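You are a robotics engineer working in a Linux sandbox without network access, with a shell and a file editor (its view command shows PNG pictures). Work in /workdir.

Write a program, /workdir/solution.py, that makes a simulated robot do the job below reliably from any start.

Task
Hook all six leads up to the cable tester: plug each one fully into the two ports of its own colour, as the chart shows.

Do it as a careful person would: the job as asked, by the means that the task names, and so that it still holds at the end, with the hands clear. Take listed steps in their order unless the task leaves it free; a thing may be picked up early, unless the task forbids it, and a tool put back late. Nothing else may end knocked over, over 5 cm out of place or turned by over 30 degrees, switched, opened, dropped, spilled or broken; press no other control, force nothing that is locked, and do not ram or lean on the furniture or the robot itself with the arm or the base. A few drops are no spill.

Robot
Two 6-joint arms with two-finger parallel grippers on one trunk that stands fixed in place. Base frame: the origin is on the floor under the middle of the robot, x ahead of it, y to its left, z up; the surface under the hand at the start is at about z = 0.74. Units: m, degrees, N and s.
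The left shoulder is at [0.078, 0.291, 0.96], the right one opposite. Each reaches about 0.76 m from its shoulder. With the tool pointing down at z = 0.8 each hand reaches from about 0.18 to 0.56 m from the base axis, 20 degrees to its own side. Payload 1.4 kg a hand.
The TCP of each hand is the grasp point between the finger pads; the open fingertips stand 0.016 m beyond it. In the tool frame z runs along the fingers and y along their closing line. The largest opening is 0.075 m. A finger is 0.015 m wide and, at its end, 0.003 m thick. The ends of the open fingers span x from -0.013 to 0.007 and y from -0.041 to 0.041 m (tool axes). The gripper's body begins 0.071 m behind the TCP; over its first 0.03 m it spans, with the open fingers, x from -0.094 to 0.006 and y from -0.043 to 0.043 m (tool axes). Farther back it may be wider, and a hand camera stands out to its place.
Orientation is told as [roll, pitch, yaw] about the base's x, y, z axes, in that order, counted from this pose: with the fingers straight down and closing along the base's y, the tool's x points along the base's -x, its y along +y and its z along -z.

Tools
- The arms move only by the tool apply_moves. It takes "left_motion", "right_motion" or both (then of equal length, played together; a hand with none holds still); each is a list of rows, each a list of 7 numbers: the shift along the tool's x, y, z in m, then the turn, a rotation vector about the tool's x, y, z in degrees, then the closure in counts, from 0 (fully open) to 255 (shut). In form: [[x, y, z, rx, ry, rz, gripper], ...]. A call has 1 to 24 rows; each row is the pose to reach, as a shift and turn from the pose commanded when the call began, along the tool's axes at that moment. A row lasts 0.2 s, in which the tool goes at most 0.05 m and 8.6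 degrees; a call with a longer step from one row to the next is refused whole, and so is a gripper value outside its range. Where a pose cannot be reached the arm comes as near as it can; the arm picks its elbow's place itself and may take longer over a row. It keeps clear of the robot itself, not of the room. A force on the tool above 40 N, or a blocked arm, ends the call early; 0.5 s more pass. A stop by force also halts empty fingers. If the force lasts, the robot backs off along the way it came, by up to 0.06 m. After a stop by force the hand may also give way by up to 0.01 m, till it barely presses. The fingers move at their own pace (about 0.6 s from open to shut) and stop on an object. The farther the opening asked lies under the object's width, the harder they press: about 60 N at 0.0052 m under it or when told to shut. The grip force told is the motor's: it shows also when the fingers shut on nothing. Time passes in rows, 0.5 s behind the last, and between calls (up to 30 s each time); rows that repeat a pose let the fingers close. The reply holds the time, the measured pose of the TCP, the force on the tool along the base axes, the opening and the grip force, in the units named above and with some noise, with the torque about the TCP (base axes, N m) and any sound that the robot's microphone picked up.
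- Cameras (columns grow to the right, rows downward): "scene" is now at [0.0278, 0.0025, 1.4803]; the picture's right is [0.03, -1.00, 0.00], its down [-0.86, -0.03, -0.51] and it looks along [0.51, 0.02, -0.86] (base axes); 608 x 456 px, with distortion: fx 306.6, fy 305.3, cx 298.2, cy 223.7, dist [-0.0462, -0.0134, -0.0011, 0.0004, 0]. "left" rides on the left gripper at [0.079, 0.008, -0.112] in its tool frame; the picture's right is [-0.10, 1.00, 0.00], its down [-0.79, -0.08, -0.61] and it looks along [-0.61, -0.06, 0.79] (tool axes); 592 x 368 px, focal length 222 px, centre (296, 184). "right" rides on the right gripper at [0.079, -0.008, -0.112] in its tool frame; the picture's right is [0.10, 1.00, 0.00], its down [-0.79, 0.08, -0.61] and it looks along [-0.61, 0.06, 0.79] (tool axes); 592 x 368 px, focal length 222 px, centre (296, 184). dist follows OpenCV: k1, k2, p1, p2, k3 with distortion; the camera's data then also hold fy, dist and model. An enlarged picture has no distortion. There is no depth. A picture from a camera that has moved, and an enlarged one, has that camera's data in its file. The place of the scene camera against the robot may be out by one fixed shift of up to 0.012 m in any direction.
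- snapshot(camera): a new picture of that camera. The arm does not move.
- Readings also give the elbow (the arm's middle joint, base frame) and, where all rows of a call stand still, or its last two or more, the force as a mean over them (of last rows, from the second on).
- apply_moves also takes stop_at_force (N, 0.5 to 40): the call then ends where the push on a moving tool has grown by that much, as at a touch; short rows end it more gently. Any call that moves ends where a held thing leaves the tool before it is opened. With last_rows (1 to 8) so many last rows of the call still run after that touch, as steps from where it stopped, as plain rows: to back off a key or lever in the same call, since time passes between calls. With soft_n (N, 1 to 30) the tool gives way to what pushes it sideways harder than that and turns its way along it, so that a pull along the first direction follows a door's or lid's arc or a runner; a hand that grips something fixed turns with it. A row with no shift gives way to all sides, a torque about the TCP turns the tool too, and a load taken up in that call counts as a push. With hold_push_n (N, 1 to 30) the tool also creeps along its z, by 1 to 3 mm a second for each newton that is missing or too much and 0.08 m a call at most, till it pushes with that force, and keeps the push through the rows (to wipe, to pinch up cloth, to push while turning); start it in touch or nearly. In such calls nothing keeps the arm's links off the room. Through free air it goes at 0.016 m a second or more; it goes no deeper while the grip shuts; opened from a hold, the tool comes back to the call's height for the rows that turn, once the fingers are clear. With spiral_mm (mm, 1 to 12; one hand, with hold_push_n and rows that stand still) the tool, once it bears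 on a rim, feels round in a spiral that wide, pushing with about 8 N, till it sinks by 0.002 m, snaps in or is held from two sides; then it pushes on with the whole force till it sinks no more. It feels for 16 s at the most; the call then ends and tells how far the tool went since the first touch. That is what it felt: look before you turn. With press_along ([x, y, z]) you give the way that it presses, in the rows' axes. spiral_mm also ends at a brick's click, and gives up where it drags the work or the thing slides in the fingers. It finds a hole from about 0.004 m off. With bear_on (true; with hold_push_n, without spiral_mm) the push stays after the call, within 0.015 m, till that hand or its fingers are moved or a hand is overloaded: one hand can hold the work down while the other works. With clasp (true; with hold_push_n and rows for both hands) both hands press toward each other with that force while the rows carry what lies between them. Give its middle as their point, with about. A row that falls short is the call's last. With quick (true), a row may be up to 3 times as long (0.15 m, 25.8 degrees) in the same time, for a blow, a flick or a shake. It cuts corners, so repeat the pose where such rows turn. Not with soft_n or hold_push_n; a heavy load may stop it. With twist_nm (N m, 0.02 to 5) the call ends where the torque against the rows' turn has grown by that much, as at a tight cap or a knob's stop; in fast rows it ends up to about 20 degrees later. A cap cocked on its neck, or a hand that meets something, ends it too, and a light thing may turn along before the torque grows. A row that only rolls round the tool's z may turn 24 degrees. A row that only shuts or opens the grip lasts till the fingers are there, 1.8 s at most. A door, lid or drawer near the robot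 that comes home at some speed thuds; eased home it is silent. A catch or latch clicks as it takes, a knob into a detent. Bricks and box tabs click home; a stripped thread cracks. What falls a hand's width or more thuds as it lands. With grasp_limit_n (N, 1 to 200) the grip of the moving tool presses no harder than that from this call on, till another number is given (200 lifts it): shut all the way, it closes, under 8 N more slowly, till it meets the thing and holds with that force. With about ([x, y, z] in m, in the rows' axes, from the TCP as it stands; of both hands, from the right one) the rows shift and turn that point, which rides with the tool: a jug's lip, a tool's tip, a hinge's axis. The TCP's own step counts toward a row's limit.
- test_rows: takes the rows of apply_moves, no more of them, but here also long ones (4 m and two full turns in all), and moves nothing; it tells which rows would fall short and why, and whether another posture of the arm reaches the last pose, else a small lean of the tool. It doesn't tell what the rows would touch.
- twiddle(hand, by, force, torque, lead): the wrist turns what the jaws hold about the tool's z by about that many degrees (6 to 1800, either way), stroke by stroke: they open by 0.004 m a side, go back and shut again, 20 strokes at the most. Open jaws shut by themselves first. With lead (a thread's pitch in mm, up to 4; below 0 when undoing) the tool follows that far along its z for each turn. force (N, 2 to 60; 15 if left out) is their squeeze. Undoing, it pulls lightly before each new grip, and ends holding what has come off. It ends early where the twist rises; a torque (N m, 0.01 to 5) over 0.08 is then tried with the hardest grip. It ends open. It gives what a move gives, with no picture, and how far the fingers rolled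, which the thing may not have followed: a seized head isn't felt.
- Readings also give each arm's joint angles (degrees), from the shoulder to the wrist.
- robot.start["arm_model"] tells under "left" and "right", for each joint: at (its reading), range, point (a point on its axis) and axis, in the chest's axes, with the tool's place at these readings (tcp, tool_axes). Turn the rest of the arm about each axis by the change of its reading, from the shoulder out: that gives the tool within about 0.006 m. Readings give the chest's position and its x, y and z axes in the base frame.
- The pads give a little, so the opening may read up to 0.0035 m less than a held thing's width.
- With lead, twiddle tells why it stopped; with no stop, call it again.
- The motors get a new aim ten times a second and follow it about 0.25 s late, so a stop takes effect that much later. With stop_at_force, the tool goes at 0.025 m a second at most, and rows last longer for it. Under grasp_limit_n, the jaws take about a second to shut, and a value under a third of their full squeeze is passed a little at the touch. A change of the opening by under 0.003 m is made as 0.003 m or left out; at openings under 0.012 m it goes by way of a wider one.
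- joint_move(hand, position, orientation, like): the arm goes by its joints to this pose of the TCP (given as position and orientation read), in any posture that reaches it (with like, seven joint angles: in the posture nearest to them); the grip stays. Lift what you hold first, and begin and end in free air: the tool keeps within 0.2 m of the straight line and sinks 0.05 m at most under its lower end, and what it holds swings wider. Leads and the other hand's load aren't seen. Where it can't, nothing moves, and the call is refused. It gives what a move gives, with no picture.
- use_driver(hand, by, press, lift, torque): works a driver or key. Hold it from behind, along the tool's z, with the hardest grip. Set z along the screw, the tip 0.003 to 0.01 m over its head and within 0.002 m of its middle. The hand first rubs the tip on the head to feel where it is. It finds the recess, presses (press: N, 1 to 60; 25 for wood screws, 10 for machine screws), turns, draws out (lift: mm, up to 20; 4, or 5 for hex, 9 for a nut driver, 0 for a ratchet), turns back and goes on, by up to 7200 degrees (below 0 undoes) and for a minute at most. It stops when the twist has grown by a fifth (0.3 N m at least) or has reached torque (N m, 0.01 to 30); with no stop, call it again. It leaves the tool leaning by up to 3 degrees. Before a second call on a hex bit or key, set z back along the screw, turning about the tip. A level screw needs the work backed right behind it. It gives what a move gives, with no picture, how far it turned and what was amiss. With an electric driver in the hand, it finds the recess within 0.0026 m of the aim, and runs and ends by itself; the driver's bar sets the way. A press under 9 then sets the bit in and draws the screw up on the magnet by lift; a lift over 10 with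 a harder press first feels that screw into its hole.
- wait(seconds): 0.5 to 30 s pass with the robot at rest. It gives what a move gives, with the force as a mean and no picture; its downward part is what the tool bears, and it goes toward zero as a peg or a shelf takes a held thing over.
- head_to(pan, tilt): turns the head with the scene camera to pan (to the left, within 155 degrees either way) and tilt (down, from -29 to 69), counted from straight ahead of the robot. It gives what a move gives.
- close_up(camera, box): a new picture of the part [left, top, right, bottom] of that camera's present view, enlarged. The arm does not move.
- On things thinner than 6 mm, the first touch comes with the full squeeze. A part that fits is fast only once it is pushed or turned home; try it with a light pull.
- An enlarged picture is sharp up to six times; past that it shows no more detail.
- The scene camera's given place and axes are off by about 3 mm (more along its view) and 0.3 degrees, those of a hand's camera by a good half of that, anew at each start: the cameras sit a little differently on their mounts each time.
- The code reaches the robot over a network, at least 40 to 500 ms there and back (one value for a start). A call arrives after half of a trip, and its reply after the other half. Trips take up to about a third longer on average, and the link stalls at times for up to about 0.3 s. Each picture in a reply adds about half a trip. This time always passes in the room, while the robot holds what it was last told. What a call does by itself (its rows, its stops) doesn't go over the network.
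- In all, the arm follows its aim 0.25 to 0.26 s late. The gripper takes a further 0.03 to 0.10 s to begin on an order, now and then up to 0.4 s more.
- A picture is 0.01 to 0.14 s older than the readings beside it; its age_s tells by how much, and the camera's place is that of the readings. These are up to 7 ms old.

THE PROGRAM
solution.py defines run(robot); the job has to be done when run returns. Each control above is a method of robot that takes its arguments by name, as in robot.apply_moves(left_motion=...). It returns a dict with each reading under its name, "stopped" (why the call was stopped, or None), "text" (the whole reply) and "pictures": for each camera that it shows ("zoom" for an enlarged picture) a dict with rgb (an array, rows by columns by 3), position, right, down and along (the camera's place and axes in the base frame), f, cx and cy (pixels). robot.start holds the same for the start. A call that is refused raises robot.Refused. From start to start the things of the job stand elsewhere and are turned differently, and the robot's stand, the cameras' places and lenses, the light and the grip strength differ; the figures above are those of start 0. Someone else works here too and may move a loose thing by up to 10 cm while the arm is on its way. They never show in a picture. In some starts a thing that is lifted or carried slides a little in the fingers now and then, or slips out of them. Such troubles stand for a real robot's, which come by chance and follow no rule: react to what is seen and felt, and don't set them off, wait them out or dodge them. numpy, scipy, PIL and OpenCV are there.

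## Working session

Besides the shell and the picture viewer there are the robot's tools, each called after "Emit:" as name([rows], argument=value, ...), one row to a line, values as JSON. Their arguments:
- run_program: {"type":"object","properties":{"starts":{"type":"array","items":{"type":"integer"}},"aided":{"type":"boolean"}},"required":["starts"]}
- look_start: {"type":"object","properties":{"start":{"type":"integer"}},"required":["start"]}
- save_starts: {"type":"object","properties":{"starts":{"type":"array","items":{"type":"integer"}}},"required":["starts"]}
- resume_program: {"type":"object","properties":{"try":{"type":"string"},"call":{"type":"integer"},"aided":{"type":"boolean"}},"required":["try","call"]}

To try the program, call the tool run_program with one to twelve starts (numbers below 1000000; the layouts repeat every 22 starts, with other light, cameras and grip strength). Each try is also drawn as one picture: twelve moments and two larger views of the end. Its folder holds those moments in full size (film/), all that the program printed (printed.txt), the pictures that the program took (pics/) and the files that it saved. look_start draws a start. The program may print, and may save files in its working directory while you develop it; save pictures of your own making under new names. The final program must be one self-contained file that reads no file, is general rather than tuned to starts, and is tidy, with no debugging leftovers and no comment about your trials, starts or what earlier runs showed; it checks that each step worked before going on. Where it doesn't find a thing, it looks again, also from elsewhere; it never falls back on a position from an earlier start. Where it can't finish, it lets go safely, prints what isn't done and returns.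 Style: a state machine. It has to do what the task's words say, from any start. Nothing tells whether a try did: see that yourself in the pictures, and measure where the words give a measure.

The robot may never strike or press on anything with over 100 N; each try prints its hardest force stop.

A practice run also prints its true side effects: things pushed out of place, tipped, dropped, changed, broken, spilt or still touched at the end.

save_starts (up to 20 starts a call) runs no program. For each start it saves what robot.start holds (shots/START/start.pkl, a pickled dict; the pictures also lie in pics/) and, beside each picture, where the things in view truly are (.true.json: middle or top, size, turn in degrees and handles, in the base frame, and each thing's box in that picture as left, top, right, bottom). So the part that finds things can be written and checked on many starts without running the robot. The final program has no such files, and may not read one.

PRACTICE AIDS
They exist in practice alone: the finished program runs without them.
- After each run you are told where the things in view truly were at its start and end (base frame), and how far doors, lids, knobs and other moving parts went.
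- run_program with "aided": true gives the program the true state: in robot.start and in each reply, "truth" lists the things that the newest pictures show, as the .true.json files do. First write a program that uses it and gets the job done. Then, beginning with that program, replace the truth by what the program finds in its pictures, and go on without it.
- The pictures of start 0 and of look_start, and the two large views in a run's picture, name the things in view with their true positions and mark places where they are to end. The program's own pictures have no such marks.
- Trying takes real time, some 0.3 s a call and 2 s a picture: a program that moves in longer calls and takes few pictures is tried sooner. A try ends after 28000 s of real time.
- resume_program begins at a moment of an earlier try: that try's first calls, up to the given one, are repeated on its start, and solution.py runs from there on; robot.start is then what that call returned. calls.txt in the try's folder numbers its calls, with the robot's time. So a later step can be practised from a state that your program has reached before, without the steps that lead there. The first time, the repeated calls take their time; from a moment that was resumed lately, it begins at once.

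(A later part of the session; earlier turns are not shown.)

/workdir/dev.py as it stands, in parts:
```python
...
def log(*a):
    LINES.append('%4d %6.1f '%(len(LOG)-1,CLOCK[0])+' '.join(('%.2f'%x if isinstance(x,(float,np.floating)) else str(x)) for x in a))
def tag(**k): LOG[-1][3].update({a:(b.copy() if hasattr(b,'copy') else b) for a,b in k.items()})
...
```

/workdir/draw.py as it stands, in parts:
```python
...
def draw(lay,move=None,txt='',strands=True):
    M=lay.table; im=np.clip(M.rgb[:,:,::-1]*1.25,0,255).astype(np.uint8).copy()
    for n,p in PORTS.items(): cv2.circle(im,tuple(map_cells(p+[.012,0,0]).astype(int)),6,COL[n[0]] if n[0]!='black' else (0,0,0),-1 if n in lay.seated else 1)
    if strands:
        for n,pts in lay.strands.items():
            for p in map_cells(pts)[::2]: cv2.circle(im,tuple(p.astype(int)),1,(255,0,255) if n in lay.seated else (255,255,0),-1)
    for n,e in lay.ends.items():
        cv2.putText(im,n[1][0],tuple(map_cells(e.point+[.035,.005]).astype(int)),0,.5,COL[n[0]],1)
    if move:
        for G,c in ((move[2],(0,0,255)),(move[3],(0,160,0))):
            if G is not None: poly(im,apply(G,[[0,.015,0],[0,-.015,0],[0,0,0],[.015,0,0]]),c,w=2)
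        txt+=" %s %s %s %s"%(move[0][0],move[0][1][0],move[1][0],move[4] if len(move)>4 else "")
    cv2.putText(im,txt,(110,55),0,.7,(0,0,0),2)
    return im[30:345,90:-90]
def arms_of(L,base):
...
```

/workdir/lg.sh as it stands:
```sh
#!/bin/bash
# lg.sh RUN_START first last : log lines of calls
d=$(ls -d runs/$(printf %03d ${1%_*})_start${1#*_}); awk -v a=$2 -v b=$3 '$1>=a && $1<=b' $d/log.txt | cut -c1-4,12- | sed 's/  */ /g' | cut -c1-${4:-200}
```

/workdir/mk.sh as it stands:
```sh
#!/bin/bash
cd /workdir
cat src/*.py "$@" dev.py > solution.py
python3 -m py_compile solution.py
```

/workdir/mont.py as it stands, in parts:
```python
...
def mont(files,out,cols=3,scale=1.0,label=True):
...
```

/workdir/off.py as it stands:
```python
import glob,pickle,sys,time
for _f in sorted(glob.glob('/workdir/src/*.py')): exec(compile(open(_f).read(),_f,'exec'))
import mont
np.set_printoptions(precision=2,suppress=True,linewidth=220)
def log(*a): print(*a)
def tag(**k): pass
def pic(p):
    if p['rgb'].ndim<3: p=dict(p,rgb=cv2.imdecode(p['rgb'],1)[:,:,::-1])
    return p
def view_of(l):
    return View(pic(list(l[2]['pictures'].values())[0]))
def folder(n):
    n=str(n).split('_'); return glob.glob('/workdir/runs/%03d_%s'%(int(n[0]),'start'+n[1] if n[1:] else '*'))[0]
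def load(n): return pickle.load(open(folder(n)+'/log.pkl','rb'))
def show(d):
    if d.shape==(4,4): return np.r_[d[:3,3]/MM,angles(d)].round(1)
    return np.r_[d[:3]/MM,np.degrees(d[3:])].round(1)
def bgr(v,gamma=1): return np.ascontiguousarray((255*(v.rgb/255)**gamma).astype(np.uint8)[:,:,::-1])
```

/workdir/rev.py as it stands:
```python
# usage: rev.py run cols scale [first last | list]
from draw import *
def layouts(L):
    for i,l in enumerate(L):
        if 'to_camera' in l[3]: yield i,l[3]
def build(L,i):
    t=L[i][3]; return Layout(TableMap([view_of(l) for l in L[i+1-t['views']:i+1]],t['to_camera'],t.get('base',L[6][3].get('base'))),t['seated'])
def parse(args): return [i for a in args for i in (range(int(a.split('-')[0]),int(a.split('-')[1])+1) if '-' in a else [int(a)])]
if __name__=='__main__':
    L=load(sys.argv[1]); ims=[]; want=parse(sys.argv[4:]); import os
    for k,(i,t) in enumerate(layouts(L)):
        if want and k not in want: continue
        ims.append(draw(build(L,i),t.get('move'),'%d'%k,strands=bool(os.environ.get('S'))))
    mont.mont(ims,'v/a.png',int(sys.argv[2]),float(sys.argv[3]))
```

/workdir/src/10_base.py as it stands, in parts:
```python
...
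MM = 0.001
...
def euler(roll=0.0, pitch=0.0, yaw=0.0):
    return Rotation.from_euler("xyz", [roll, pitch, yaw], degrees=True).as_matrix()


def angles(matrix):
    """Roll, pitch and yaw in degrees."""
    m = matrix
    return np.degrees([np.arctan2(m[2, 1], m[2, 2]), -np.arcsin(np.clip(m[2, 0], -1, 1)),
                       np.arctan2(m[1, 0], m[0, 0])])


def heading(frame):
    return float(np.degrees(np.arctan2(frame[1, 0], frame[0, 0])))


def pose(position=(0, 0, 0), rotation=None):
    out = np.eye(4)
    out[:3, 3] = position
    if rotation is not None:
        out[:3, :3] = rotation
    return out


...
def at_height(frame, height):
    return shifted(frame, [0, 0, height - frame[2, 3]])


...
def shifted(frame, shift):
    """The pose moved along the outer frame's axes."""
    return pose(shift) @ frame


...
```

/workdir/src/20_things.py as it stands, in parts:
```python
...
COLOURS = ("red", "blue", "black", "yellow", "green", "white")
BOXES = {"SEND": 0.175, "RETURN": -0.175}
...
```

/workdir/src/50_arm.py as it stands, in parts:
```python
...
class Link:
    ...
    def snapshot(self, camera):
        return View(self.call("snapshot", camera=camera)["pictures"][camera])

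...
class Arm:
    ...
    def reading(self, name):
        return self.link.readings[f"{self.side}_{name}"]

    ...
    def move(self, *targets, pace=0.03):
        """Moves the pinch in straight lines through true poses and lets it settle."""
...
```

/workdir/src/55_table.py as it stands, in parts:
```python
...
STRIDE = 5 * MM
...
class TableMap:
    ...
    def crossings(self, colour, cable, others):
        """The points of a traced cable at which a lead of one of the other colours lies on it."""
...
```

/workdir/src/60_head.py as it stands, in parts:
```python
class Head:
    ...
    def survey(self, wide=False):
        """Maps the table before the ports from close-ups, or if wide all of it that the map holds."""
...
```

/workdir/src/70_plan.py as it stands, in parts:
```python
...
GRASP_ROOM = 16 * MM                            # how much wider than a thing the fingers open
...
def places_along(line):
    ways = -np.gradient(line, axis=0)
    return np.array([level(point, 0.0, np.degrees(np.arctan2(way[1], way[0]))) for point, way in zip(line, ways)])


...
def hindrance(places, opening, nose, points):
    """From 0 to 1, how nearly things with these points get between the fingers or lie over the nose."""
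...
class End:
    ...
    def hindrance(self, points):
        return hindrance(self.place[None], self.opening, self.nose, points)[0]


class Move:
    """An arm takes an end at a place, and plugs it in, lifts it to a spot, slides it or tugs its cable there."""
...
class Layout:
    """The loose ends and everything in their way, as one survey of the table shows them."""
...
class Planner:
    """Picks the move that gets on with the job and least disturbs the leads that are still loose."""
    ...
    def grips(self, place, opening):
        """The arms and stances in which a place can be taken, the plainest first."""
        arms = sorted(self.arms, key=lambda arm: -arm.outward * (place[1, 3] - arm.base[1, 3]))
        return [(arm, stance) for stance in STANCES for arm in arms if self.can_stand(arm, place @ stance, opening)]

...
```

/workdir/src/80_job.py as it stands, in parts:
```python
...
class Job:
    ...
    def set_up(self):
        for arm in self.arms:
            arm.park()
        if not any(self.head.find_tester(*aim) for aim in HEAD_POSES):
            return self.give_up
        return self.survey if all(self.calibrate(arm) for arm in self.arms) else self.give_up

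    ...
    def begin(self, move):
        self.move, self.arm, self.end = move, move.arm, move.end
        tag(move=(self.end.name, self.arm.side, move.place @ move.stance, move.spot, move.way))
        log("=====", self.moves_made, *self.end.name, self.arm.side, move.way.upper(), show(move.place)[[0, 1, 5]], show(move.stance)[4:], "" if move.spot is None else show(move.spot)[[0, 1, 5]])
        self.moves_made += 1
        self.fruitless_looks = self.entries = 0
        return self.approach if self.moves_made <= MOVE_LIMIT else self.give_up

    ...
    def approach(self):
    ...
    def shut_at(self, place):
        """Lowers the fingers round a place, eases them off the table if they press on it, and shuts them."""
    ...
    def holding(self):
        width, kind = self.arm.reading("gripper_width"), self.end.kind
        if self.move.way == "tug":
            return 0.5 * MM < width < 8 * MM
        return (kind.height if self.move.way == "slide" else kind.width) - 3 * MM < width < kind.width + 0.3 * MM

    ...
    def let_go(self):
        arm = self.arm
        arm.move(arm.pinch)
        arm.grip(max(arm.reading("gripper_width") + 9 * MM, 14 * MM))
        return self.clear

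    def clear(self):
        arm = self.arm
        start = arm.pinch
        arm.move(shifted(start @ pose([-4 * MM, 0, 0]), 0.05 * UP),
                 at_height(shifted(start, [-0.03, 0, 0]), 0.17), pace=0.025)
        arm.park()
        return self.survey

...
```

View /workdir/v/a.png

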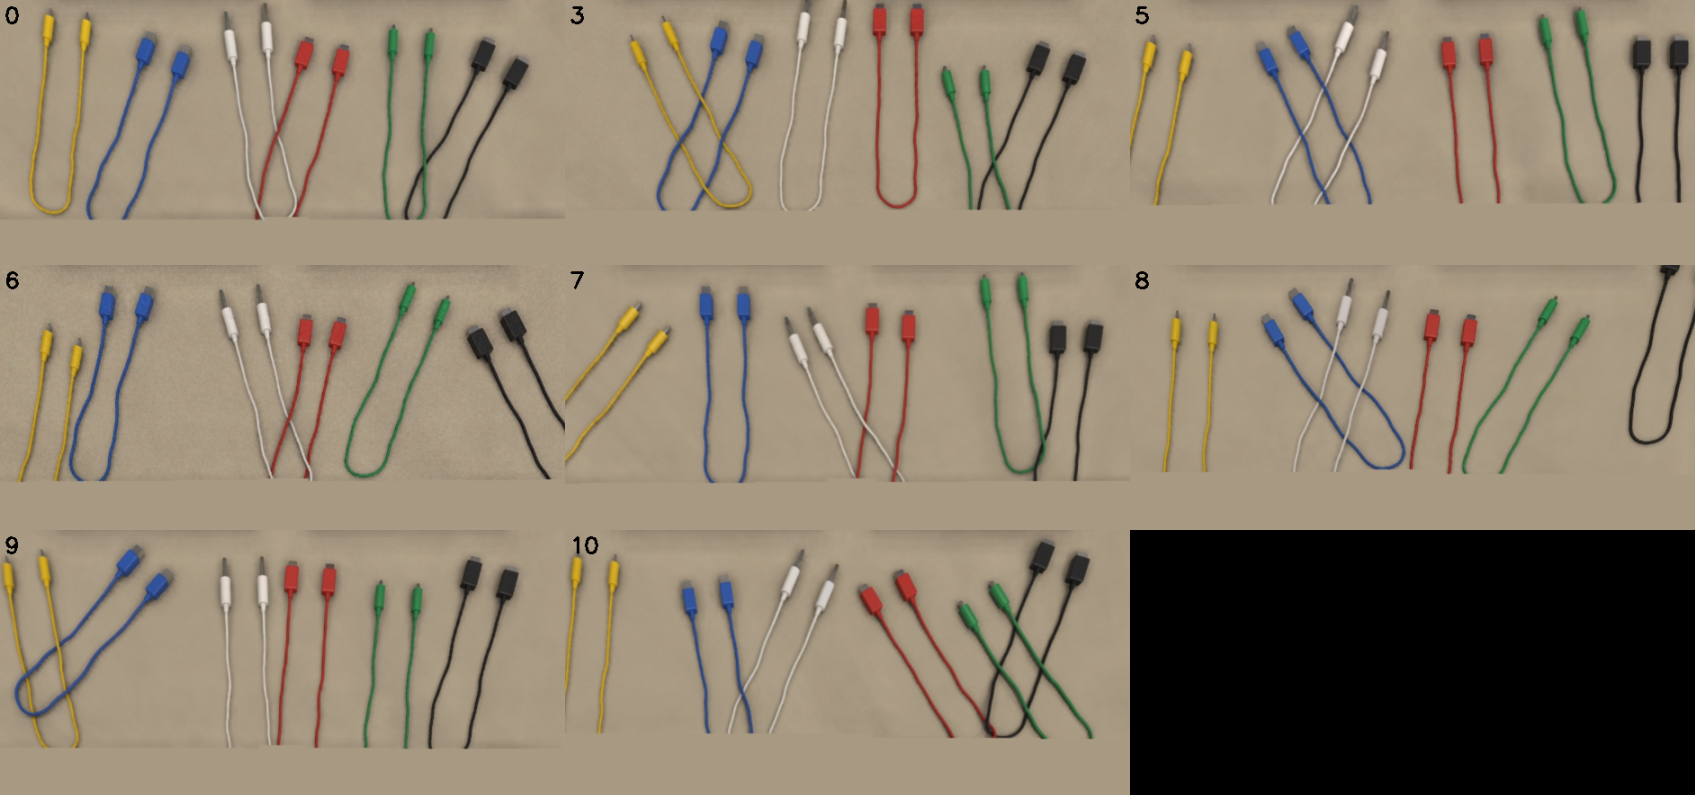

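View /workdir/v/b.png

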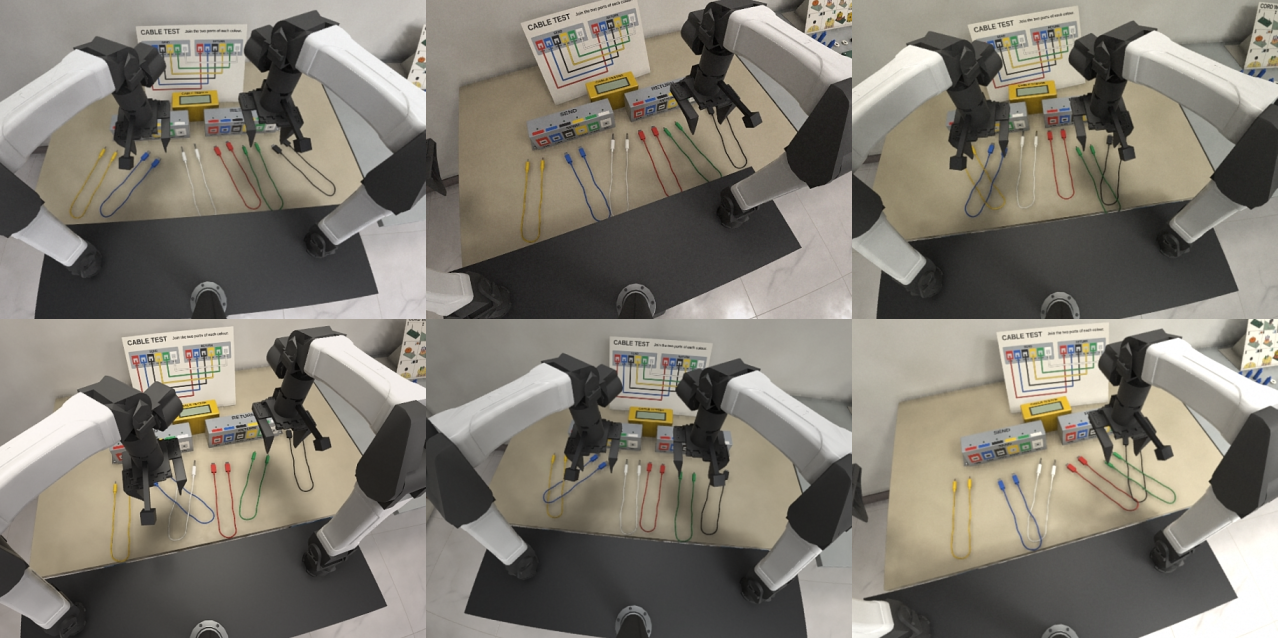

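```bash
cd /workdir && cat > x16.py <<'E'
def experiment(robot):
    job=Job(robot); job.set_up()
    def surv():
        lay=Layout(job.head.survey(wide=True),set()); tag(seated=set()); return lay
    lay=surv(); y0=-job.head.base[1,3]
    under={c:{o for n,e in lay.ends.items() if n[0]==c for o in COLOURS if o!=c and len(lay.table.crossings(c,e.cable,[o]))} for c in COLOURS}
    log(under)
    if under['yellow'] and under['black']: todo=[('yellow','peel'),('black','flat')]
    elif under['yellow']: todo=[('yellow','flat')]
    elif under['black']: todo=[('black','peel'),('red','peel')]
    else: todo=[('blue','peel')]
    for colour,way in todo:
        P=Planner(lay,job.arms,job.setbacks); cands=[]
        for box in BOXES:
            e=lay.ends[colour,box]; pl=places_along(e.cable)
            oth=np.vstack([s for n,s in lay.strands.items() if n[0]!=colour])
            h=hindrance(pl,GRASP_ROOM,0,oth)
            cands+=[(abs(i-47)+30*h[i],i,e,pl[i]) for i in range(10,len(pl)) if h[i]<.5]
        for c,i,e,place in sorted(cands,key=lambda c:c[0]):
            g=[(a,s) for a,s in P.grips(place,GRASP_ROOM) if angles(s)[1]>30]
            if g: break
        arm,stance=min(g,key=lambda g:abs(heading(place@g[1])))
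        job.layout=lay; job.begin(Move('tug',e,arm,stance,place)); log('index',i)
        job.approach(); job.shut_at(at_height(place,-MM))
        grasp=place@stance; out=np.sign(place[1,3])
        if job.holding():
            if way=='flat':
                for k in (1,2,3):
                    log(arm.move(at_height(shifted(grasp,[0.01*k,out*.085*k,0]),.01+.01*k),pace=.015),arm.reading('force')); job.link.snapshot('scene')
                arm.move(at_height(arm.pinch,.005),pace=.012)
            else:
                reach=max(i,94-i)*STRIDE+.05
                home={'yellow':.38,'black':-.38,'red':-.07,'blue':.2}[colour]
                for k in (1,2):
                    log(arm.move(at_height(shifted(grasp,[.04*k,0,0]),(reach+.02)*k/2),pace=.02),arm.reading('force')); job.link.snapshot('scene')
                mid=np.mean([lay.ends[colour,b].point for b in BOXES],axis=0)-e.cable[-1]; turn=-np.degrees(np.arctan2(mid[1],mid[0]))
                R=euler(yaw=turn)@grasp[:3,:3]; xe=job.head.base[0,3]+.255
                log(arm.move(pose([xe+reach-.06,home,reach+.02],R),pace=.02)); job.link.snapshot('scene')
                log(arm.move(pose([xe+reach/2-.04,home,reach/2],R),pace=.015)); job.link.snapshot('scene')
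                log(arm.move(pose([xe,home,.03],R),pose([xe,home,.006],R),pace=.015))
        job.let_go(); job.clear(); lay=surv()
E
./mk.sh x16.py
```

```text
(no output)
```

Emit:
run_program(starts=[0,3,8,9], aided=true)

```text
start 0: the program ran to its end; ended at 91 s after 85 calls; force stops 0; side effects: none; picture: runs/016_start0/film.png
truly, at the start (base frame, m): white lead middle [0.341, 0.076, 0.743]; white plug middle [0.49, 0.124, 0.747], turned -81.0 degrees; white plug middle [0.501, 0.073, 0.747], turned -87.0 degrees; yellow lead middle [0.359, 0.368, 0.742]; yellow plug middle [0.507, 0.377, 0.746], turned -97.0 degrees; yellow plug middle [0.501, 0.326, 0.746], turned -97.0 degrees; green lead middle [0.34, -0.122, 0.743]; green plug middle [0.485, -0.103, 0.746], turned -93.0 degrees; green plug middle [0.48, -0.154, 0.746], turned -96.0 degrees; blue lead middle [0.329, 0.268, 0.742]; blue plug middle [0.473, 0.241, 0.747], turned -111.0 degrees; blue plug middle [0.455, 0.192, 0.747], turned -111.0 degrees; red lead middle [0.324, 0.037, 0.743]; red plug middle [0.467, 0.021, 0.746], turned -109.0 degrees; red plug middle [0.457, -0.03, 0.746], turned -104.0 degrees; black lead middle [0.324, -0.186, 0.743]
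truly, at the end (base frame, m): white lead middle [0.361, 0.036, 0.745]; white plug middle [0.504, 0.1, 0.747], turned 120.0 degrees; white plug middle [0.511, 0.057, 0.748], turned 88.0 degrees; yellow lead middle [0.359, 0.368, 0.742]; yellow plug middle [0.507, 0.377, 0.746], turned -97.0 degrees; yellow plug middle [0.501, 0.326, 0.746], turned -97.0 degrees; green lead middle [0.335, -0.131, 0.742]; green plug middle [0.485, -0.104, 0.747], turned -92.0 degrees; green plug middle [0.47, -0.18, 0.747], turned -95.0 degrees; blue lead middle [0.329, 0.268, 0.742]; blue plug middle [0.473, 0.241, 0.747], turned -111.0 degrees; blue plug middle [0.455, 0.192, 0.747], turned -111.0 degrees; red lead middle [0.318, 0.005, 0.744]; red plug middle [0.458, 0.046, 0.747], turned -101.0 degrees; red plug middle [0.426, 0.023, 0.747], turned -18.0 degrees; black lead middle [0.333, -0.269, 0.747]
real 140 cpu 9

start 3: the program ran to its end; ended at 125 s after 82 calls; force stops 0; side effects: none; picture: runs/016_start3/film.png
truly, at the start (base frame, m): white lead middle [0.356, 0.058, 0.742]; white plug middle [0.514, 0.061, 0.747], turned -98.0 degrees; white plug middle [0.507, 0.009, 0.747], turned -98.0 degrees; yellow lead middle [0.354, 0.206, 0.744]; yellow plug middle [0.471, 0.293, 0.746], turned -68.0 degrees; yellow plug middle [0.498, 0.248, 0.746], turned -66.0 degrees; green lead middle [0.287, -0.192, 0.744]; green plug middle [0.428, -0.14, 0.746], turned -76.0 degrees; green plug middle [0.428, -0.192, 0.746], turned -85.0 degrees; blue lead middle [0.344, 0.206, 0.744]; blue plug middle [0.488, 0.179, 0.747], turned -107.0 degrees; blue plug middle [0.47, 0.13, 0.747], turned -108.0 degrees; red lead middle [0.369, -0.069, 0.742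]; red plug middle [0.513, -0.044, 0.746], turned -90.0 degrees; red plug middle [0.513, -0.096, 0.746], turned -90.0 degrees; black lead middle [0.319, -0.236, 0.742]
truly, at the end (base frame, m): white lead middle [0.356, 0.058, 0.742]; white plug middle [0.514, 0.061, 0.747], turned -98.0 degrees; white plug middle [0.507, 0.009, 0.747], turned -98.0 degrees; yellow lead middle [0.339, 0.382, 0.742]; yellow plug middle [0.485, 0.427, 0.746], turned -82.0 degrees; yellow plug middle [0.477, 0.396, 0.746], turned -71.0 degrees; green lead middle [0.288, -0.194, 0.742]; green plug middle [0.428, -0.141, 0.747], turned -76.0 degrees; green plug middle [0.429, -0.194, 0.747], turned -78.0 degrees; blue lead middle [0.329, 0.141, 0.742]; blue plug middle [0.479, 0.165, 0.747], turned -87.0 degrees; blue plug middle [0.467, 0.132, 0.747], turned -83.0 degrees; red lead middle [0.369, -0.069, 0.742]; red plug middle [0.513, -0.044, 0.746], turned -90.0 degrees; red plug middle [0.513, -0.096, 0.746], turned -90.0 degrees; black lead middle [0.344, -0.426, 0.742]
real 149 cpu 9

start 8: the program ran to its end; ended at 58 s after 57 calls; force stops 0; side effects: none; picture: runs/016_start8/film.png
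truly, at the start (base frame, m): white lead middle [0.331, 0.014, 0.744]; white plug middle [0.489, -0.007, 0.747], turned -104.0 degrees; white plug middle [0.471, -0.057, 0.747], turned -105.0 degrees; yellow lead middle [0.307, 0.215, 0.742]; yellow plug middle [0.454, 0.23, 0.746], turned -95.0 degrees; yellow plug middle [0.45, 0.178, 0.746], turned -95.0 degrees; green lead middle [0.342, -0.239, 0.742]; green plug middle [0.479, -0.288, 0.746], turned -120.0 degrees; green plug middle [0.453, -0.333, 0.746], turned -120.0 degrees; blue lead middle [0.352, -0.011, 0.743]; blue plug middle [0.45, 0.093, 0.747], turned -60.0 degrees; blue plug middle [0.487, 0.054, 0.747], turned -55.0 degrees; red lead middle [0.31, -0.132, 0.742]; red plug middle [0.457, -0.127, 0.746], turned -98.0 degrees; red plug middle [0.449, -0.178, 0.746], turned -98.0 degrees; black lead middle [0.404, -0.451, 0.742]
truly, at the end (base frame, m): white lead middle [0.352, 0.039, 0.744]; white plug middle [0.474, -0.055, 0.75], turned 63.0 degrees; white plug middle [0.444, -0.082, 0.747], turned 25.0 degrees; yellow lead middle [0.307, 0.215, 0.742]; yellow plug middle [0.454, 0.23, 0.746], turned -95.0 degrees; yellow plug middle [0.45, 0.178, 0.746], turned -95.0 degrees; green lead middle [0.342, -0.239, 0.742]; green plug middle [0.479, -0.288, 0.746], turned -120.0 degrees; green plug middle [0.453, -0.333, 0.746], turned -120.0 degrees; blue lead middle [0.35, 0.016, 0.747]; blue plug middle [0.481, 0.101, 0.747], turned -66.0 degrees; blue plug middle [0.497, -0.004, 0.749], turned -82.0 degrees; red lead middle [0.31, -0.132, 0.742]; red plug middle [0.457, -0.127, 0.746], turned -98.0 degrees; red plug middle [0.449, -0.178, 0.746], turned -98.0 degrees; black lead middle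 [0.404, -0.451, 0.742]
real 72 cpu 6

start 9: the program ran to its end; ended at 46 s after 48 calls; force stops 0; side effects: none; picture: runs/016_start9/film.png
truly, at the start (base frame, m): white lead middle [0.312, 0.049, 0.742]; white plug middle [0.467, 0.08, 0.747], turned -88.0 degrees; white plug middle [0.469, 0.028, 0.747], turned -88.0 degrees; yellow lead middle [0.343, 0.334, 0.743]; yellow plug middle [0.482, 0.383, 0.746], turned -85.0 degrees; yellow plug middle [0.491, 0.333, 0.746], turned -81.0 degrees; green lead middle [0.305, -0.149, 0.742]; green plug middle [0.45, -0.135, 0.746], turned -95.0 degrees; green plug middle [0.445, -0.187, 0.746], turned -95.0 degrees; blue lead middle [0.374, 0.29, 0.744]; blue plug middle [0.499, 0.214, 0.747], turned -130.0 degrees; blue plug middle [0.466, 0.174, 0.747], turned -132.0 degrees; red lead middle [0.33, -0.027, 0.742]; red plug middle [0.476, -0.012, 0.746], turned -94.0 degrees; red plug middle [0.472, -0.064, 0.746], turned -94.0 degrees; black lead middle [0.334, -0.251, 0.742]
truly, at the end (base frame, m): white lead middle [0.312, 0.049, 0.742]; white plug middle [0.467, 0.08, 0.747], turned -88.0 degrees; white plug middle [0.469, 0.028, 0.747], turned -88.0 degrees; yellow lead middle [0.343, 0.334, 0.743]; yellow plug middle [0.482, 0.383, 0.746], turned -85.0 degrees; yellow plug middle [0.491, 0.333, 0.746], turned -81.0 degrees; green lead middle [0.305, -0.149, 0.742]; green plug middle [0.45, -0.135, 0.746], turned -95.0 degrees; green plug middle [0.445, -0.187, 0.746], turned -95.0 degrees; blue lead middle [0.374, 0.29, 0.744]; blue plug middle [0.499, 0.214, 0.747], turned -130.0 degrees; blue plug middle [0.466, 0.174, 0.747], turned -132.0 degrees; red lead middle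 [0.33, -0.027, 0.742]; red plug middle [0.476, -0.012, 0.746], turned -94.0 degrees; red plug middle [0.472, -0.064, 0.746], turned -94.0 degrees; black lead middle [0.334, -0.251, 0.742]
real 40 cpu 6
```

```bash
cd /workdir && for s in 0 3 8 9; do ./lg.sh 16_$s 20 99 170 | grep -v "True$"; done; cat > t19.py <<'E'
from rev import *
ims=[]
for a in sys.argv[3:]:
    r,idx=a.split(':'); L=load(r); ls=list(layouts(L))
    for k in parse(idx.split(',')):
        lay=build(L,ls[k][0]); ims.append(draw(lay,ls[k][1].get('move'),'%s:%d'%(r,k),strands=False))
mont.mont(ims,'v/a.png',int(sys.argv[1]),float(sys.argv[2]))
E
sed -i 's/im\[30:345,90:-90\]/im[40:365,70:-70]/' draw.py; python3 t19.py 3 .7 16_0:0,1,2 16_3:0,1,2 16_8:0,1 16_9:0
```

```text
 30 {'red': {'white'}, 'blue': set(), 'black': {'green'}, 'yellow': set(), 'green': {'black'}, 'white': {'red'}}
 30 ===== 0 black SEND right TUG [-303.2 -172.4 -8.5] [40. 0.] 
 30 index 43
 32 look False 199 [ 5. -2.8 2.7 -0.4 -0.3 -0.6]
 36 shut [-0.1 -0.2 0.1 0. -0.1 -0.1] push 1.10 width 2.20 21.00
 37 True [-0.6, 0.6, -2.6]
 39 True [-2.6, 0.2, -0.4]
 57 ===== 1 red RETURN left TUG [-314.2 -17.5 -17. ] [40. 0.] 
 57 index 40
 59 look False 198 [5.6 0. 2.3 0.2 0.1 0.9]
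 64 shut [-3.6 5.8 1.5 1.3 0.2 0.9] push 11.50 width 3.20 18.00
 65 True [-2.3, 1.6, -2.4]
 67 >> ['left hand out of reach, approached as far as the arm can: row 4 (row 4: joint 4 at its end (1 is at the shoulder); short by 0.012 m and 0.0 degrees)']
 67 False [-3.7, 2.9, -2.1]
 69 >> ['left hand out of reach, approached as far as the arm can: row 1 (row 1: joint 4 at its end (1 is at the shoulder); short by 0.019 m and 1.0 degrees)']
 69 False
 71 >> ['left hand out of reach, approached as far as the arm can: row 7 (row 7: joint 4 at its end (1 is at the shoulder); short by 0.008 m and 1.0 degrees)']
 71 False
 30 {'red': set(), 'blue': {'yellow'}, 'black': {'green'}, 'yellow': {'blue'}, 'green': set(), 'white': set()}
 30 ===== 0 yellow SEND left TUG [-297.4 159.3 91. ] [ 40. 180.] 
 30 index 47
 36 shut [ 1.2 0.1 -0.8 -0. -0.1 -0. ] push 0.30 width 2.40 12.00
 37 True [-0.8, -0.4, -1.2]
 39 True [-4.1, 2.3, -3.9]
 57 ===== 1 black RETURN right TUG [-290.3 -242.5 -19.5] [40. 0.] 
 57 index 34
 59 look False 160 [ 4.7 -1.1 1.6 -0.1 -0.3 0.3]
 63 shut [ 0.8 0.1 -0.6 -0.1 -0.1 0.3] push -0.30 width 2.90 21.00
 64 True [0.7, 0.2, -2.5]
 66 True [-2.0, 1.5, 0.3]
 68 True [-2.0, 2.7, -0.5]
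 30 {'red': set(), 'blue': {'white'}, 'black': set(), 'yellow': set(), 'green': set(), 'white': {'blue'}}
 30 ===== 0 blue SEND right TUG [-291.3 29.5 108.5] [ 40. 180.] 
 30 index 47
 36 shut [-0.1 2.3 -0.4 0.4 -0. 0.1] push 3.30 width 2.40 16.00
 37 True [-1.7, -0.1, -2.4]
 39 True [-5.0, -2.6, -4.9]
 41 >> ['right hand out of reach, approached as far as the arm can: row 4 (row 4: joint 4, 6 at its end (1 is at the shoulder); short by 0.01 m and 1.0 degrees)']
 41 False
 43 >> ['right hand out of reach, approached as far as the arm can: row 1 (row 1: joint 4, 6 at its end (1 is at the shoulder); short by 0.011 m and 2.0 degrees)']
 43 False
 45 >> ['right hand out of reach, approached as far as the arm can: row 1 (row 1: joint 6 at its end (1 is at the shoulder); short by 0.01 m and 2.0 degrees)']
 45 False
 48 >> ['right hand out of reach, approached as far as the arm can: row 2 (row 2: joint 4, 6 at its end (1 is at the shoulder); short by 0.018 m and 2.0 degrees)']
 30 {'red': set(), 'blue': {'yellow'}, 'black': set(), 'yellow': {'blue'}, 'green': set(), 'white': set()}
 30 ===== 0 yellow RETURN left TUG [-315.6 295.2 -52. ] [ 40. 180.] 
 30 index 46
 33 look failed 0 [-313.6 290.8 71.2 -0.1 40.2 127.5]
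 34 >> ["left hand out of reach, approached as far as the arm can: row 2 (row 2: the arm would meet the robot's body; short by 0.011 m and 0.0 degrees)"]
 34 FAILED in approach
 35 >> ["left hand out of reach, approached as far as the arm can: row 1 (row 1: the arm would meet the robot's body; short by 0.008 m and 1.0 degrees)"]
 36 shut [-30.9 1.2 36.8 0.4 0.2 -0.4] push 0.40 width 0.00 12.00
```

View /workdir/v/a.png

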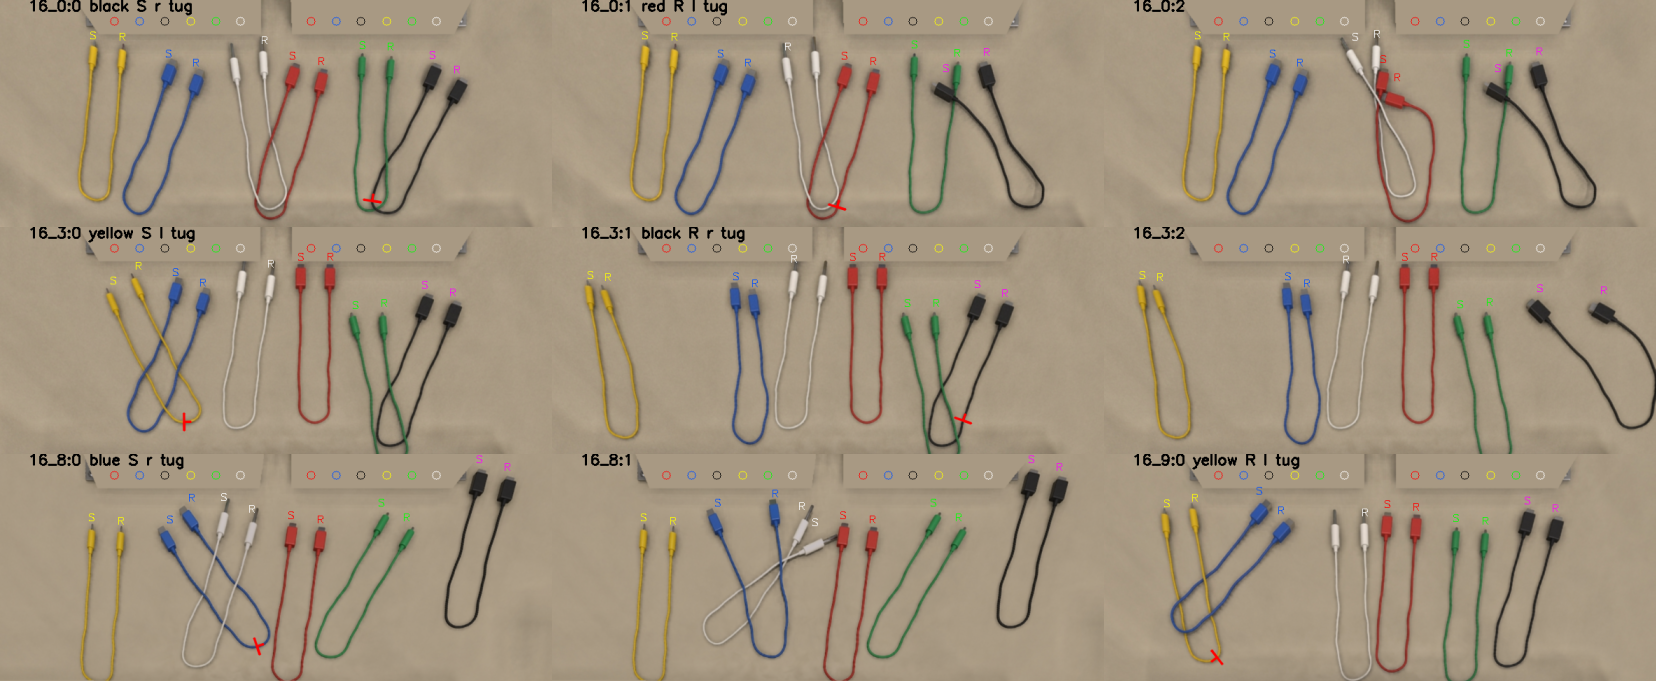

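```bash
cd /workdir && python3 - <<'E'
from off import *
ims=[]
for r,idx in (('16_0',(38,40,42,44)),('16_3',(38,40,42,44))):
    L=load(r)
    for i in idx:
        while L[i][0]!='snapshot': i+=1
        im=bgr(view_of(L[i])); ims.append(np.ascontiguousarray(im[60:400,228:608] if r=='16_0' else im[60:400,0:380]))
mont.mont(ims,'v/a.png',4,1)
E
```

```text
(no output)
```

View /workdir/v/a.png

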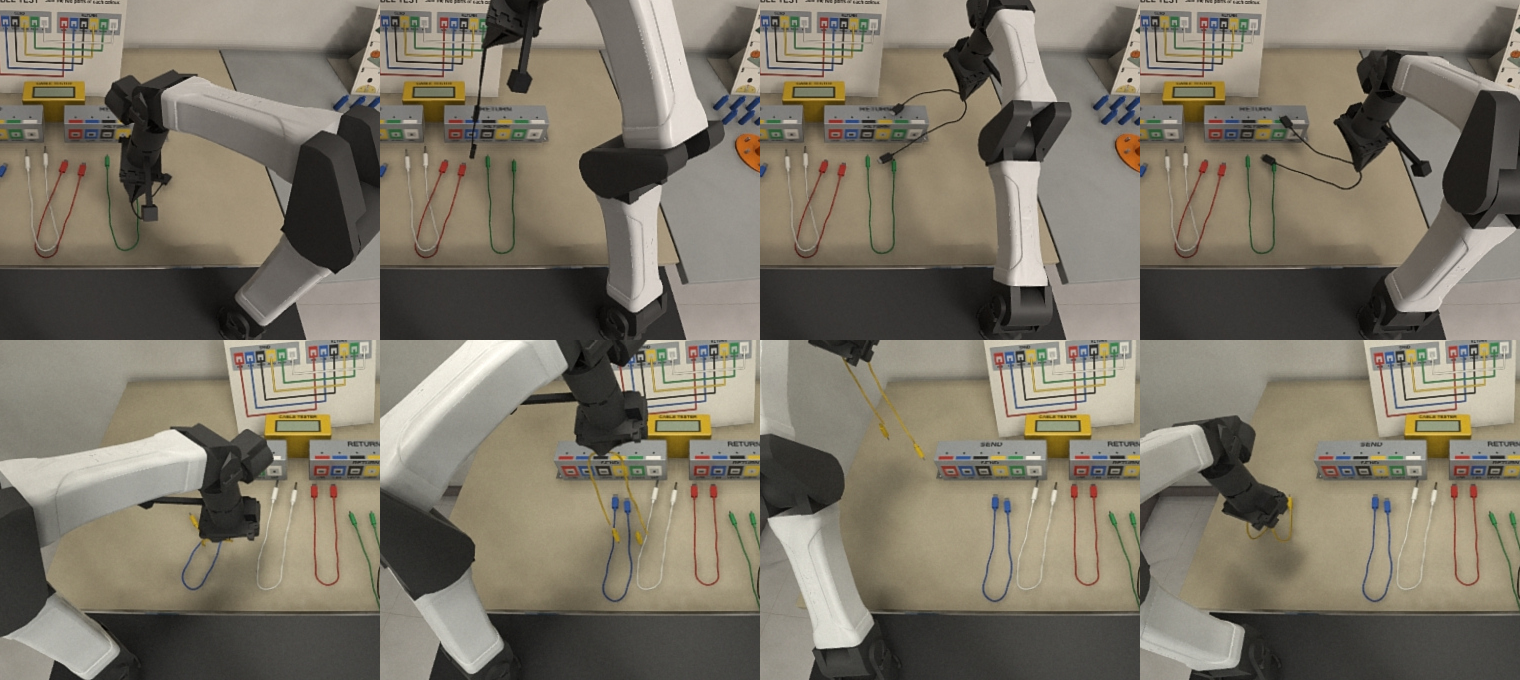

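```bash
cd /workdir && cat > x17.py <<'E'
def experiment(robot):
    job=Job(robot); job.set_up()
    def surv():
        lay=Layout(job.head.survey(),set()); tag(seated=set()); return lay
    lay=surv()
    for colour in ('yellow','black'):
        P=Planner(lay,job.arms,job.setbacks); cands=[]
        cross=np.vstack([lay.table.crossings(colour,lay.ends[colour,b].cable,set(COLOURS)-{colour}) for b in BOXES])
        if not len(cross): continue
        for box in BOXES:
            e=lay.ends[colour,box]; pl=places_along(e.cable)
            oth=np.vstack([s for n,s in lay.strands.items() if n[0]!=colour])
            h=hindrance(pl,GRASP_ROOM,0,oth)
            cands+=[(abs(i-47)+30*h[i],i,e,pl[i]) for i in range(10,len(pl)) if h[i]<.3]
        for c,i,e,place in sorted(cands,key=lambda c:c[0]):
            g=[(a,s) for a,s in P.grips(place,GRASP_ROOM) if angles(s)[1]>30 and abs(heading(place@s))<75 and a.outward*place[1,3]>0]
            if g: break
        arm,stance=min(g,key=lambda g:abs(heading(place@g[1])))
        job.layout=lay; job.begin(Move('tug',e,arm,stance,place)); log('index',i)
        job.approach(); job.shut_at(at_height(place,-MM))
        grasp=place@stance; out=np.sign(place[1,3])
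        if job.holding():
            goal=pose([max(job.head.base[0,3]+.27,-.27),out*.49,.005],grasp[:3,:3])
            for share,h in ((.15,.08),(.5,.15),(.8,.08),(1,.005)):
                log(arm.move(at_height(shifted(grasp,(goal-grasp)[:3,3]*share),h),pace=.015),arm.reading('force')); job.link.snapshot('scene')
        job.let_go(); job.clear(); lay=surv()
E
./mk.sh x17.py
```

```text
(no output)
```

Emit:
run_program(starts=[0,3,7,9,10], aided=true)

```text
start 0: the program ran to its end; ended at 51 s after 46 calls; force stops 0; side effects: none; picture: runs/017_start0/film.png
truly, at the start (base frame, m): white lead middle [0.341, 0.076, 0.743]; white plug middle [0.49, 0.124, 0.747], turned -81.0 degrees; white plug middle [0.501, 0.073, 0.747], turned -87.0 degrees; yellow lead middle [0.359, 0.368, 0.742]; yellow plug middle [0.507, 0.377, 0.746], turned -97.0 degrees; yellow plug middle [0.501, 0.326, 0.746], turned -97.0 degrees; green lead middle [0.34, -0.122, 0.743]; green plug middle [0.485, -0.103, 0.746], turned -93.0 degrees; green plug middle [0.48, -0.154, 0.746], turned -96.0 degrees; blue lead middle [0.329, 0.268, 0.742]; blue plug middle [0.473, 0.241, 0.747], turned -111.0 degrees; blue plug middle [0.455, 0.192, 0.747], turned -111.0 degrees; red lead middle [0.324, 0.037, 0.743]; red plug middle [0.467, 0.021, 0.746], turned -109.0 degrees; red plug middle [0.457, -0.03, 0.746], turned -104.0 degrees; black lead middle [0.324, -0.186, 0.743]
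truly, at the end (base frame, m): white lead middle [0.341, 0.076, 0.743]; white plug middle [0.49, 0.124, 0.747], turned -81.0 degrees; white plug middle [0.501, 0.073, 0.747], turned -87.0 degrees; yellow lead middle [0.359, 0.368, 0.742]; yellow plug middle [0.507, 0.377, 0.746], turned -97.0 degrees; yellow plug middle [0.501, 0.326, 0.746], turned -97.0 degrees; green lead middle [0.354, -0.23, 0.743]; green plug middle [0.483, -0.106, 0.747], turned -67.0 degrees; green plug middle [0.491, -0.33, 0.747], turned -99.0 degrees; blue lead middle [0.329, 0.268, 0.742]; blue plug middle [0.473, 0.241, 0.747], turned -111.0 degrees; blue plug middle [0.455, 0.192, 0.747], turned -111.0 degrees; red lead middle [0.324, 0.037, 0.743]; red plug middle [0.467, 0.021, 0.746], turned -109.0 degrees; red plug middle [0.457, -0.03, 0.746], turned -104.0 degrees; black lead middle [0.356, -0.378, 0.744]
real 72 cpu 4

start 3: the program ran to its end; ended at 105 s after 67 calls; force stops 0; side effects: none; picture: runs/017_start3/film.png
truly, at the start (base frame, m): white lead middle [0.356, 0.058, 0.742]; white plug middle [0.514, 0.061, 0.747], turned -98.0 degrees; white plug middle [0.507, 0.009, 0.747], turned -98.0 degrees; yellow lead middle [0.354, 0.206, 0.744]; yellow plug middle [0.471, 0.293, 0.746], turned -68.0 degrees; yellow plug middle [0.498, 0.248, 0.746], turned -66.0 degrees; green lead middle [0.287, -0.192, 0.744]; green plug middle [0.428, -0.14, 0.746], turned -76.0 degrees; green plug middle [0.428, -0.192, 0.746], turned -85.0 degrees; blue lead middle [0.344, 0.206, 0.744]; blue plug middle [0.488, 0.179, 0.747], turned -107.0 degrees; blue plug middle [0.47, 0.13, 0.747], turned -108.0 degrees; red lead middle [0.369, -0.069, 0.742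]; red plug middle [0.513, -0.044, 0.746], turned -90.0 degrees; red plug middle [0.513, -0.096, 0.746], turned -90.0 degrees; black lead middle [0.319, -0.236, 0.742]
truly, at the end (base frame, m): white lead middle [0.356, 0.058, 0.742]; white plug middle [0.514, 0.061, 0.747], turned -98.0 degrees; white plug middle [0.507, 0.009, 0.747], turned -98.0 degrees; yellow lead middle [0.324, 0.394, 0.746]; yellow plug middle [0.418, 0.315, 0.747], turned 55.0 degrees; yellow plug middle [0.426, 0.272, 0.746], turned 49.0 degrees; green lead middle [0.287, -0.19, 0.742]; green plug middle [0.428, -0.143, 0.747], turned -77.0 degrees; green plug middle [0.429, -0.193, 0.747], turned -84.0 degrees; blue lead middle [0.379, 0.323, 0.746]; blue plug middle [0.468, 0.206, 0.747], turned -138.0 degrees; blue plug middle [0.448, 0.201, 0.748], turned -155.0 degrees; red lead middle [0.369, -0.069, 0.742]; red plug middle [0.513, -0.044, 0.746], turned -90.0 degrees; red plug middle [0.513, -0.096, 0.746], turned -90.0 degrees; black lead middle [0.331, -0.413, 0.742]
real 136 cpu 6

start 7: the program ran to its end; ended at 58 s after 46 calls; force stops 0; side effects: none; picture: runs/017_start7/film.png
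truly, at the start (base frame, m): white lead middle [0.303, 0.037, 0.744]; white plug middle [0.436, 0.122, 0.747], turned -68.0 degrees; white plug middle [0.451, 0.089, 0.747], turned -65.0 degrees; yellow lead middle [0.343, 0.427, 0.742]; yellow plug middle [0.472, 0.355, 0.746], turned -129.0 degrees; yellow plug middle [0.44, 0.315, 0.746], turned -129.0 degrees; green lead middle [0.366, -0.184, 0.744]; green plug middle [0.506, -0.142, 0.746], turned -84.0 degrees; green plug middle [0.51, -0.194, 0.746], turned -84.0 degrees; blue lead middle [0.342, 0.221, 0.742]; blue plug middle [0.487, 0.247, 0.747], turned -90.0 degrees; blue plug middle [0.487, 0.195, 0.747], turned -90.0 degrees; red lead middle [0.317, 0.003, 0.744]; red plug middle [0.466, 0.016, 0.746], turned -92.0 degrees; red plug middle [0.456, -0.034, 0.746], turned -92.0 degrees; black lead middle [0.297, -0.249, 0.744]
truly, at the end (base frame, m): white lead middle [0.303, 0.037, 0.744]; white plug middle [0.436, 0.122, 0.747], turned -68.0 degrees; white plug middle [0.451, 0.089, 0.747], turned -65.0 degrees; yellow lead middle [0.343, 0.427, 0.742]; yellow plug middle [0.472, 0.355, 0.746], turned -129.0 degrees; yellow plug middle [0.44, 0.315, 0.746], turned -129.0 degrees; green lead middle [0.371, -0.245, 0.743]; green plug middle [0.497, -0.147, 0.747], turned -59.0 degrees; green plug middle [0.493, -0.205, 0.747], turned -52.0 degrees; blue lead middle [0.342, 0.221, 0.742]; blue plug middle [0.487, 0.247, 0.747], turned -90.0 degrees; blue plug middle [0.487, 0.195, 0.747], turned -90.0 degrees; red lead middle [0.317, 0.003, 0.744]; red plug middle [0.466, 0.016, 0.746], turned -92.0 degrees; red plug middle [0.456, -0.034, 0.746], turned -92.0 degrees; black lead middle [0.263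, -0.344, 0.743]
real 74 cpu 6

start 9: the program ran to its end; ended at 41 s after 39 calls; force stops 0; side effects: none; picture: runs/017_start9/film.png
truly, at the start (base frame, m): white lead middle [0.312, 0.049, 0.742]; white plug middle [0.467, 0.08, 0.747], turned -88.0 degrees; white plug middle [0.469, 0.028, 0.747], turned -88.0 degrees; yellow lead middle [0.343, 0.334, 0.743]; yellow plug middle [0.482, 0.383, 0.746], turned -85.0 degrees; yellow plug middle [0.491, 0.333, 0.746], turned -81.0 degrees; green lead middle [0.305, -0.149, 0.742]; green plug middle [0.45, -0.135, 0.746], turned -95.0 degrees; green plug middle [0.445, -0.187, 0.746], turned -95.0 degrees; blue lead middle [0.374, 0.29, 0.744]; blue plug middle [0.499, 0.214, 0.747], turned -130.0 degrees; blue plug middle [0.466, 0.174, 0.747], turned -132.0 degrees; red lead middle [0.33, -0.027, 0.742]; red plug middle [0.476, -0.012, 0.746], turned -94.0 degrees; red plug middle [0.472, -0.064, 0.746], turned -94.0 degrees; black lead middle [0.334, -0.251, 0.742]
truly, at the end (base frame, m): white lead middle [0.312, 0.049, 0.742]; white plug middle [0.467, 0.08, 0.747], turned -88.0 degrees; white plug middle [0.469, 0.028, 0.747], turned -88.0 degrees; yellow lead middle [0.338, 0.327, 0.743]; yellow plug middle [0.475, 0.383, 0.746], turned -80.0 degrees; yellow plug middle [0.485, 0.332, 0.746], turned -80.0 degrees; green lead middle [0.305, -0.149, 0.742]; green plug middle [0.45, -0.135, 0.746], turned -95.0 degrees; green plug middle [0.445, -0.187, 0.746], turned -95.0 degrees; blue lead middle [0.371, 0.287, 0.744]; blue plug middle [0.499, 0.214, 0.747], turned -130.0 degrees; blue plug middle [0.466, 0.174, 0.747], turned -132.0 degrees; red lead middle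 [0.33, -0.027, 0.742]; red plug middle [0.476, -0.012, 0.746], turned -94.0 degrees; red plug middle [0.472, -0.064, 0.746], turned -94.0 degrees; black lead middle [0.334, -0.251, 0.742]
real 42 cpu 4

start 10: the program ran to its end; ended at 57 s after 46 calls; force stops 0; side effects: none; picture: runs/017_start10/film.png
truly, at the start (base frame, m): white lead middle [0.326, -0.037, 0.742]; white plug middle [0.481, -0.074, 0.747], turned -113.0 degrees; white plug middle [0.461, -0.121, 0.747], turned -113.0 degrees; yellow lead middle [0.342, 0.217, 0.742]; yellow plug middle [0.49, 0.228, 0.746], turned -96.0 degrees; yellow plug middle [0.484, 0.176, 0.746], turned -96.0 degrees; green lead middle [0.318, -0.418, 0.745]; green plug middle [0.424, -0.319, 0.747], turned -59.0 degrees; green plug middle [0.452, -0.362, 0.747], turned -60.0 degrees; blue lead middle [0.307, 0.021, 0.744]; blue plug middle [0.446, 0.07, 0.747], turned -81.0 degrees; blue plug middle [0.454, 0.019, 0.747], turned -81.0 degrees; red lead middle [0.331, -0.281, 0.744]; red plug middle [0.445, -0.183, 0.746], turned -60.0 degrees; red plug middle [0.464, -0.232, 0.746], turned -64.0 degrees; black lead middle [0.36, -0.397, 0.743]
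truly, at the end (base frame, m): white lead middle [0.326, -0.037, 0.742]; white plug middle [0.481, -0.074, 0.747], turned -113.0 degrees; white plug middle [0.461, -0.121, 0.747], turned -113.0 degrees; yellow lead middle [0.342, 0.217, 0.742]; yellow plug middle [0.49, 0.228, 0.746], turned -96.0 degrees; yellow plug middle [0.484, 0.176, 0.746], turned -96.0 degrees; green lead middle [0.391, -0.53, 0.746]; green plug middle [0.421, -0.39, 0.747], turned 167.0 degrees; green plug middle [0.449, -0.402, 0.747], turned 154.0 degrees; blue lead middle [0.307, 0.021, 0.744]; blue plug middle [0.446, 0.07, 0.747], turned -81.0 degrees; blue plug middle [0.454, 0.019, 0.747], turned -81.0 degrees; red lead middle [0.337, -0.461, 0.743]; red plug middle [0.373, -0.311, 0.746], turned -19.0 degrees; red plug middle [0.398, -0.341, 0.746], turned -15.0 degrees; black lead middle [0.346, -0.551, 0.744]
real 88 cpu 4
```

```bash
cd /workdir && for s in 0 3 7 9 10; do ./lg.sh 17_$s 20 99 170 | grep -v -E "True|look"; done; python3 t19.py 3 .7 17_0:0,1 17_3:0,2 17_7:0,1 17_9:0,1 17_10:0,1
```

```text
 25 ===== 0 black SEND right TUG [-303.3 -172. -6.5] [40. 0.] 
 25 index 43
 30 >> ["right hand out of reach, approached as far as the arm can: row 3 (row 3: the arm would meet the robot's body; short by 0.003 m and 0.0 degrees)"]
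 31 shut [-0.8 0.3 1.3 0.1 -0. -0.1] push 0.00 width 2.20 21.00
 25 ===== 0 yellow RETURN left TUG [-289.2 140.4 -31.5] [40. 0.] 
 25 index 47
 31 shut [ 1. 1.8 -1.1 0.4 -0. 0.1] push 2.80 width 1.50 12.00
 46 ===== 1 black RETURN right TUG [-288.5 -242.7 -21. ] [40. 0.] 
 46 index 34
 52 shut [ 1.5 -0.6 -0.7 -0.2 -0.3 0.2] push 0.20 width 2.90 21.00
 25 ===== 0 black RETURN right TUG [-305.6 -316.7 -6. ] [40. 0.] 
 25 index 34
 31 shut [ 1.5 1.1 -1.1 -0.1 0.2 0.1] push 3.80 width 2.00 21.00
 25 ===== 0 yellow RETURN left TUG [-311.9 293.4 -44. ] [40. 0.] 
 25 index 45
 32 shut [ 0.3 0.8 1.4 -0. -0.1 0.2] push 9.90 width 0.00 12.00
 25 ===== 0 black RETURN right TUG [-296.6 -229. -68. ] [40. 0.] 
 25 index 45
 31 shut [ 0.9 -0. -0.5 -0.2 -0.3 -0. ] push 0.90 width 2.90 21.00
```

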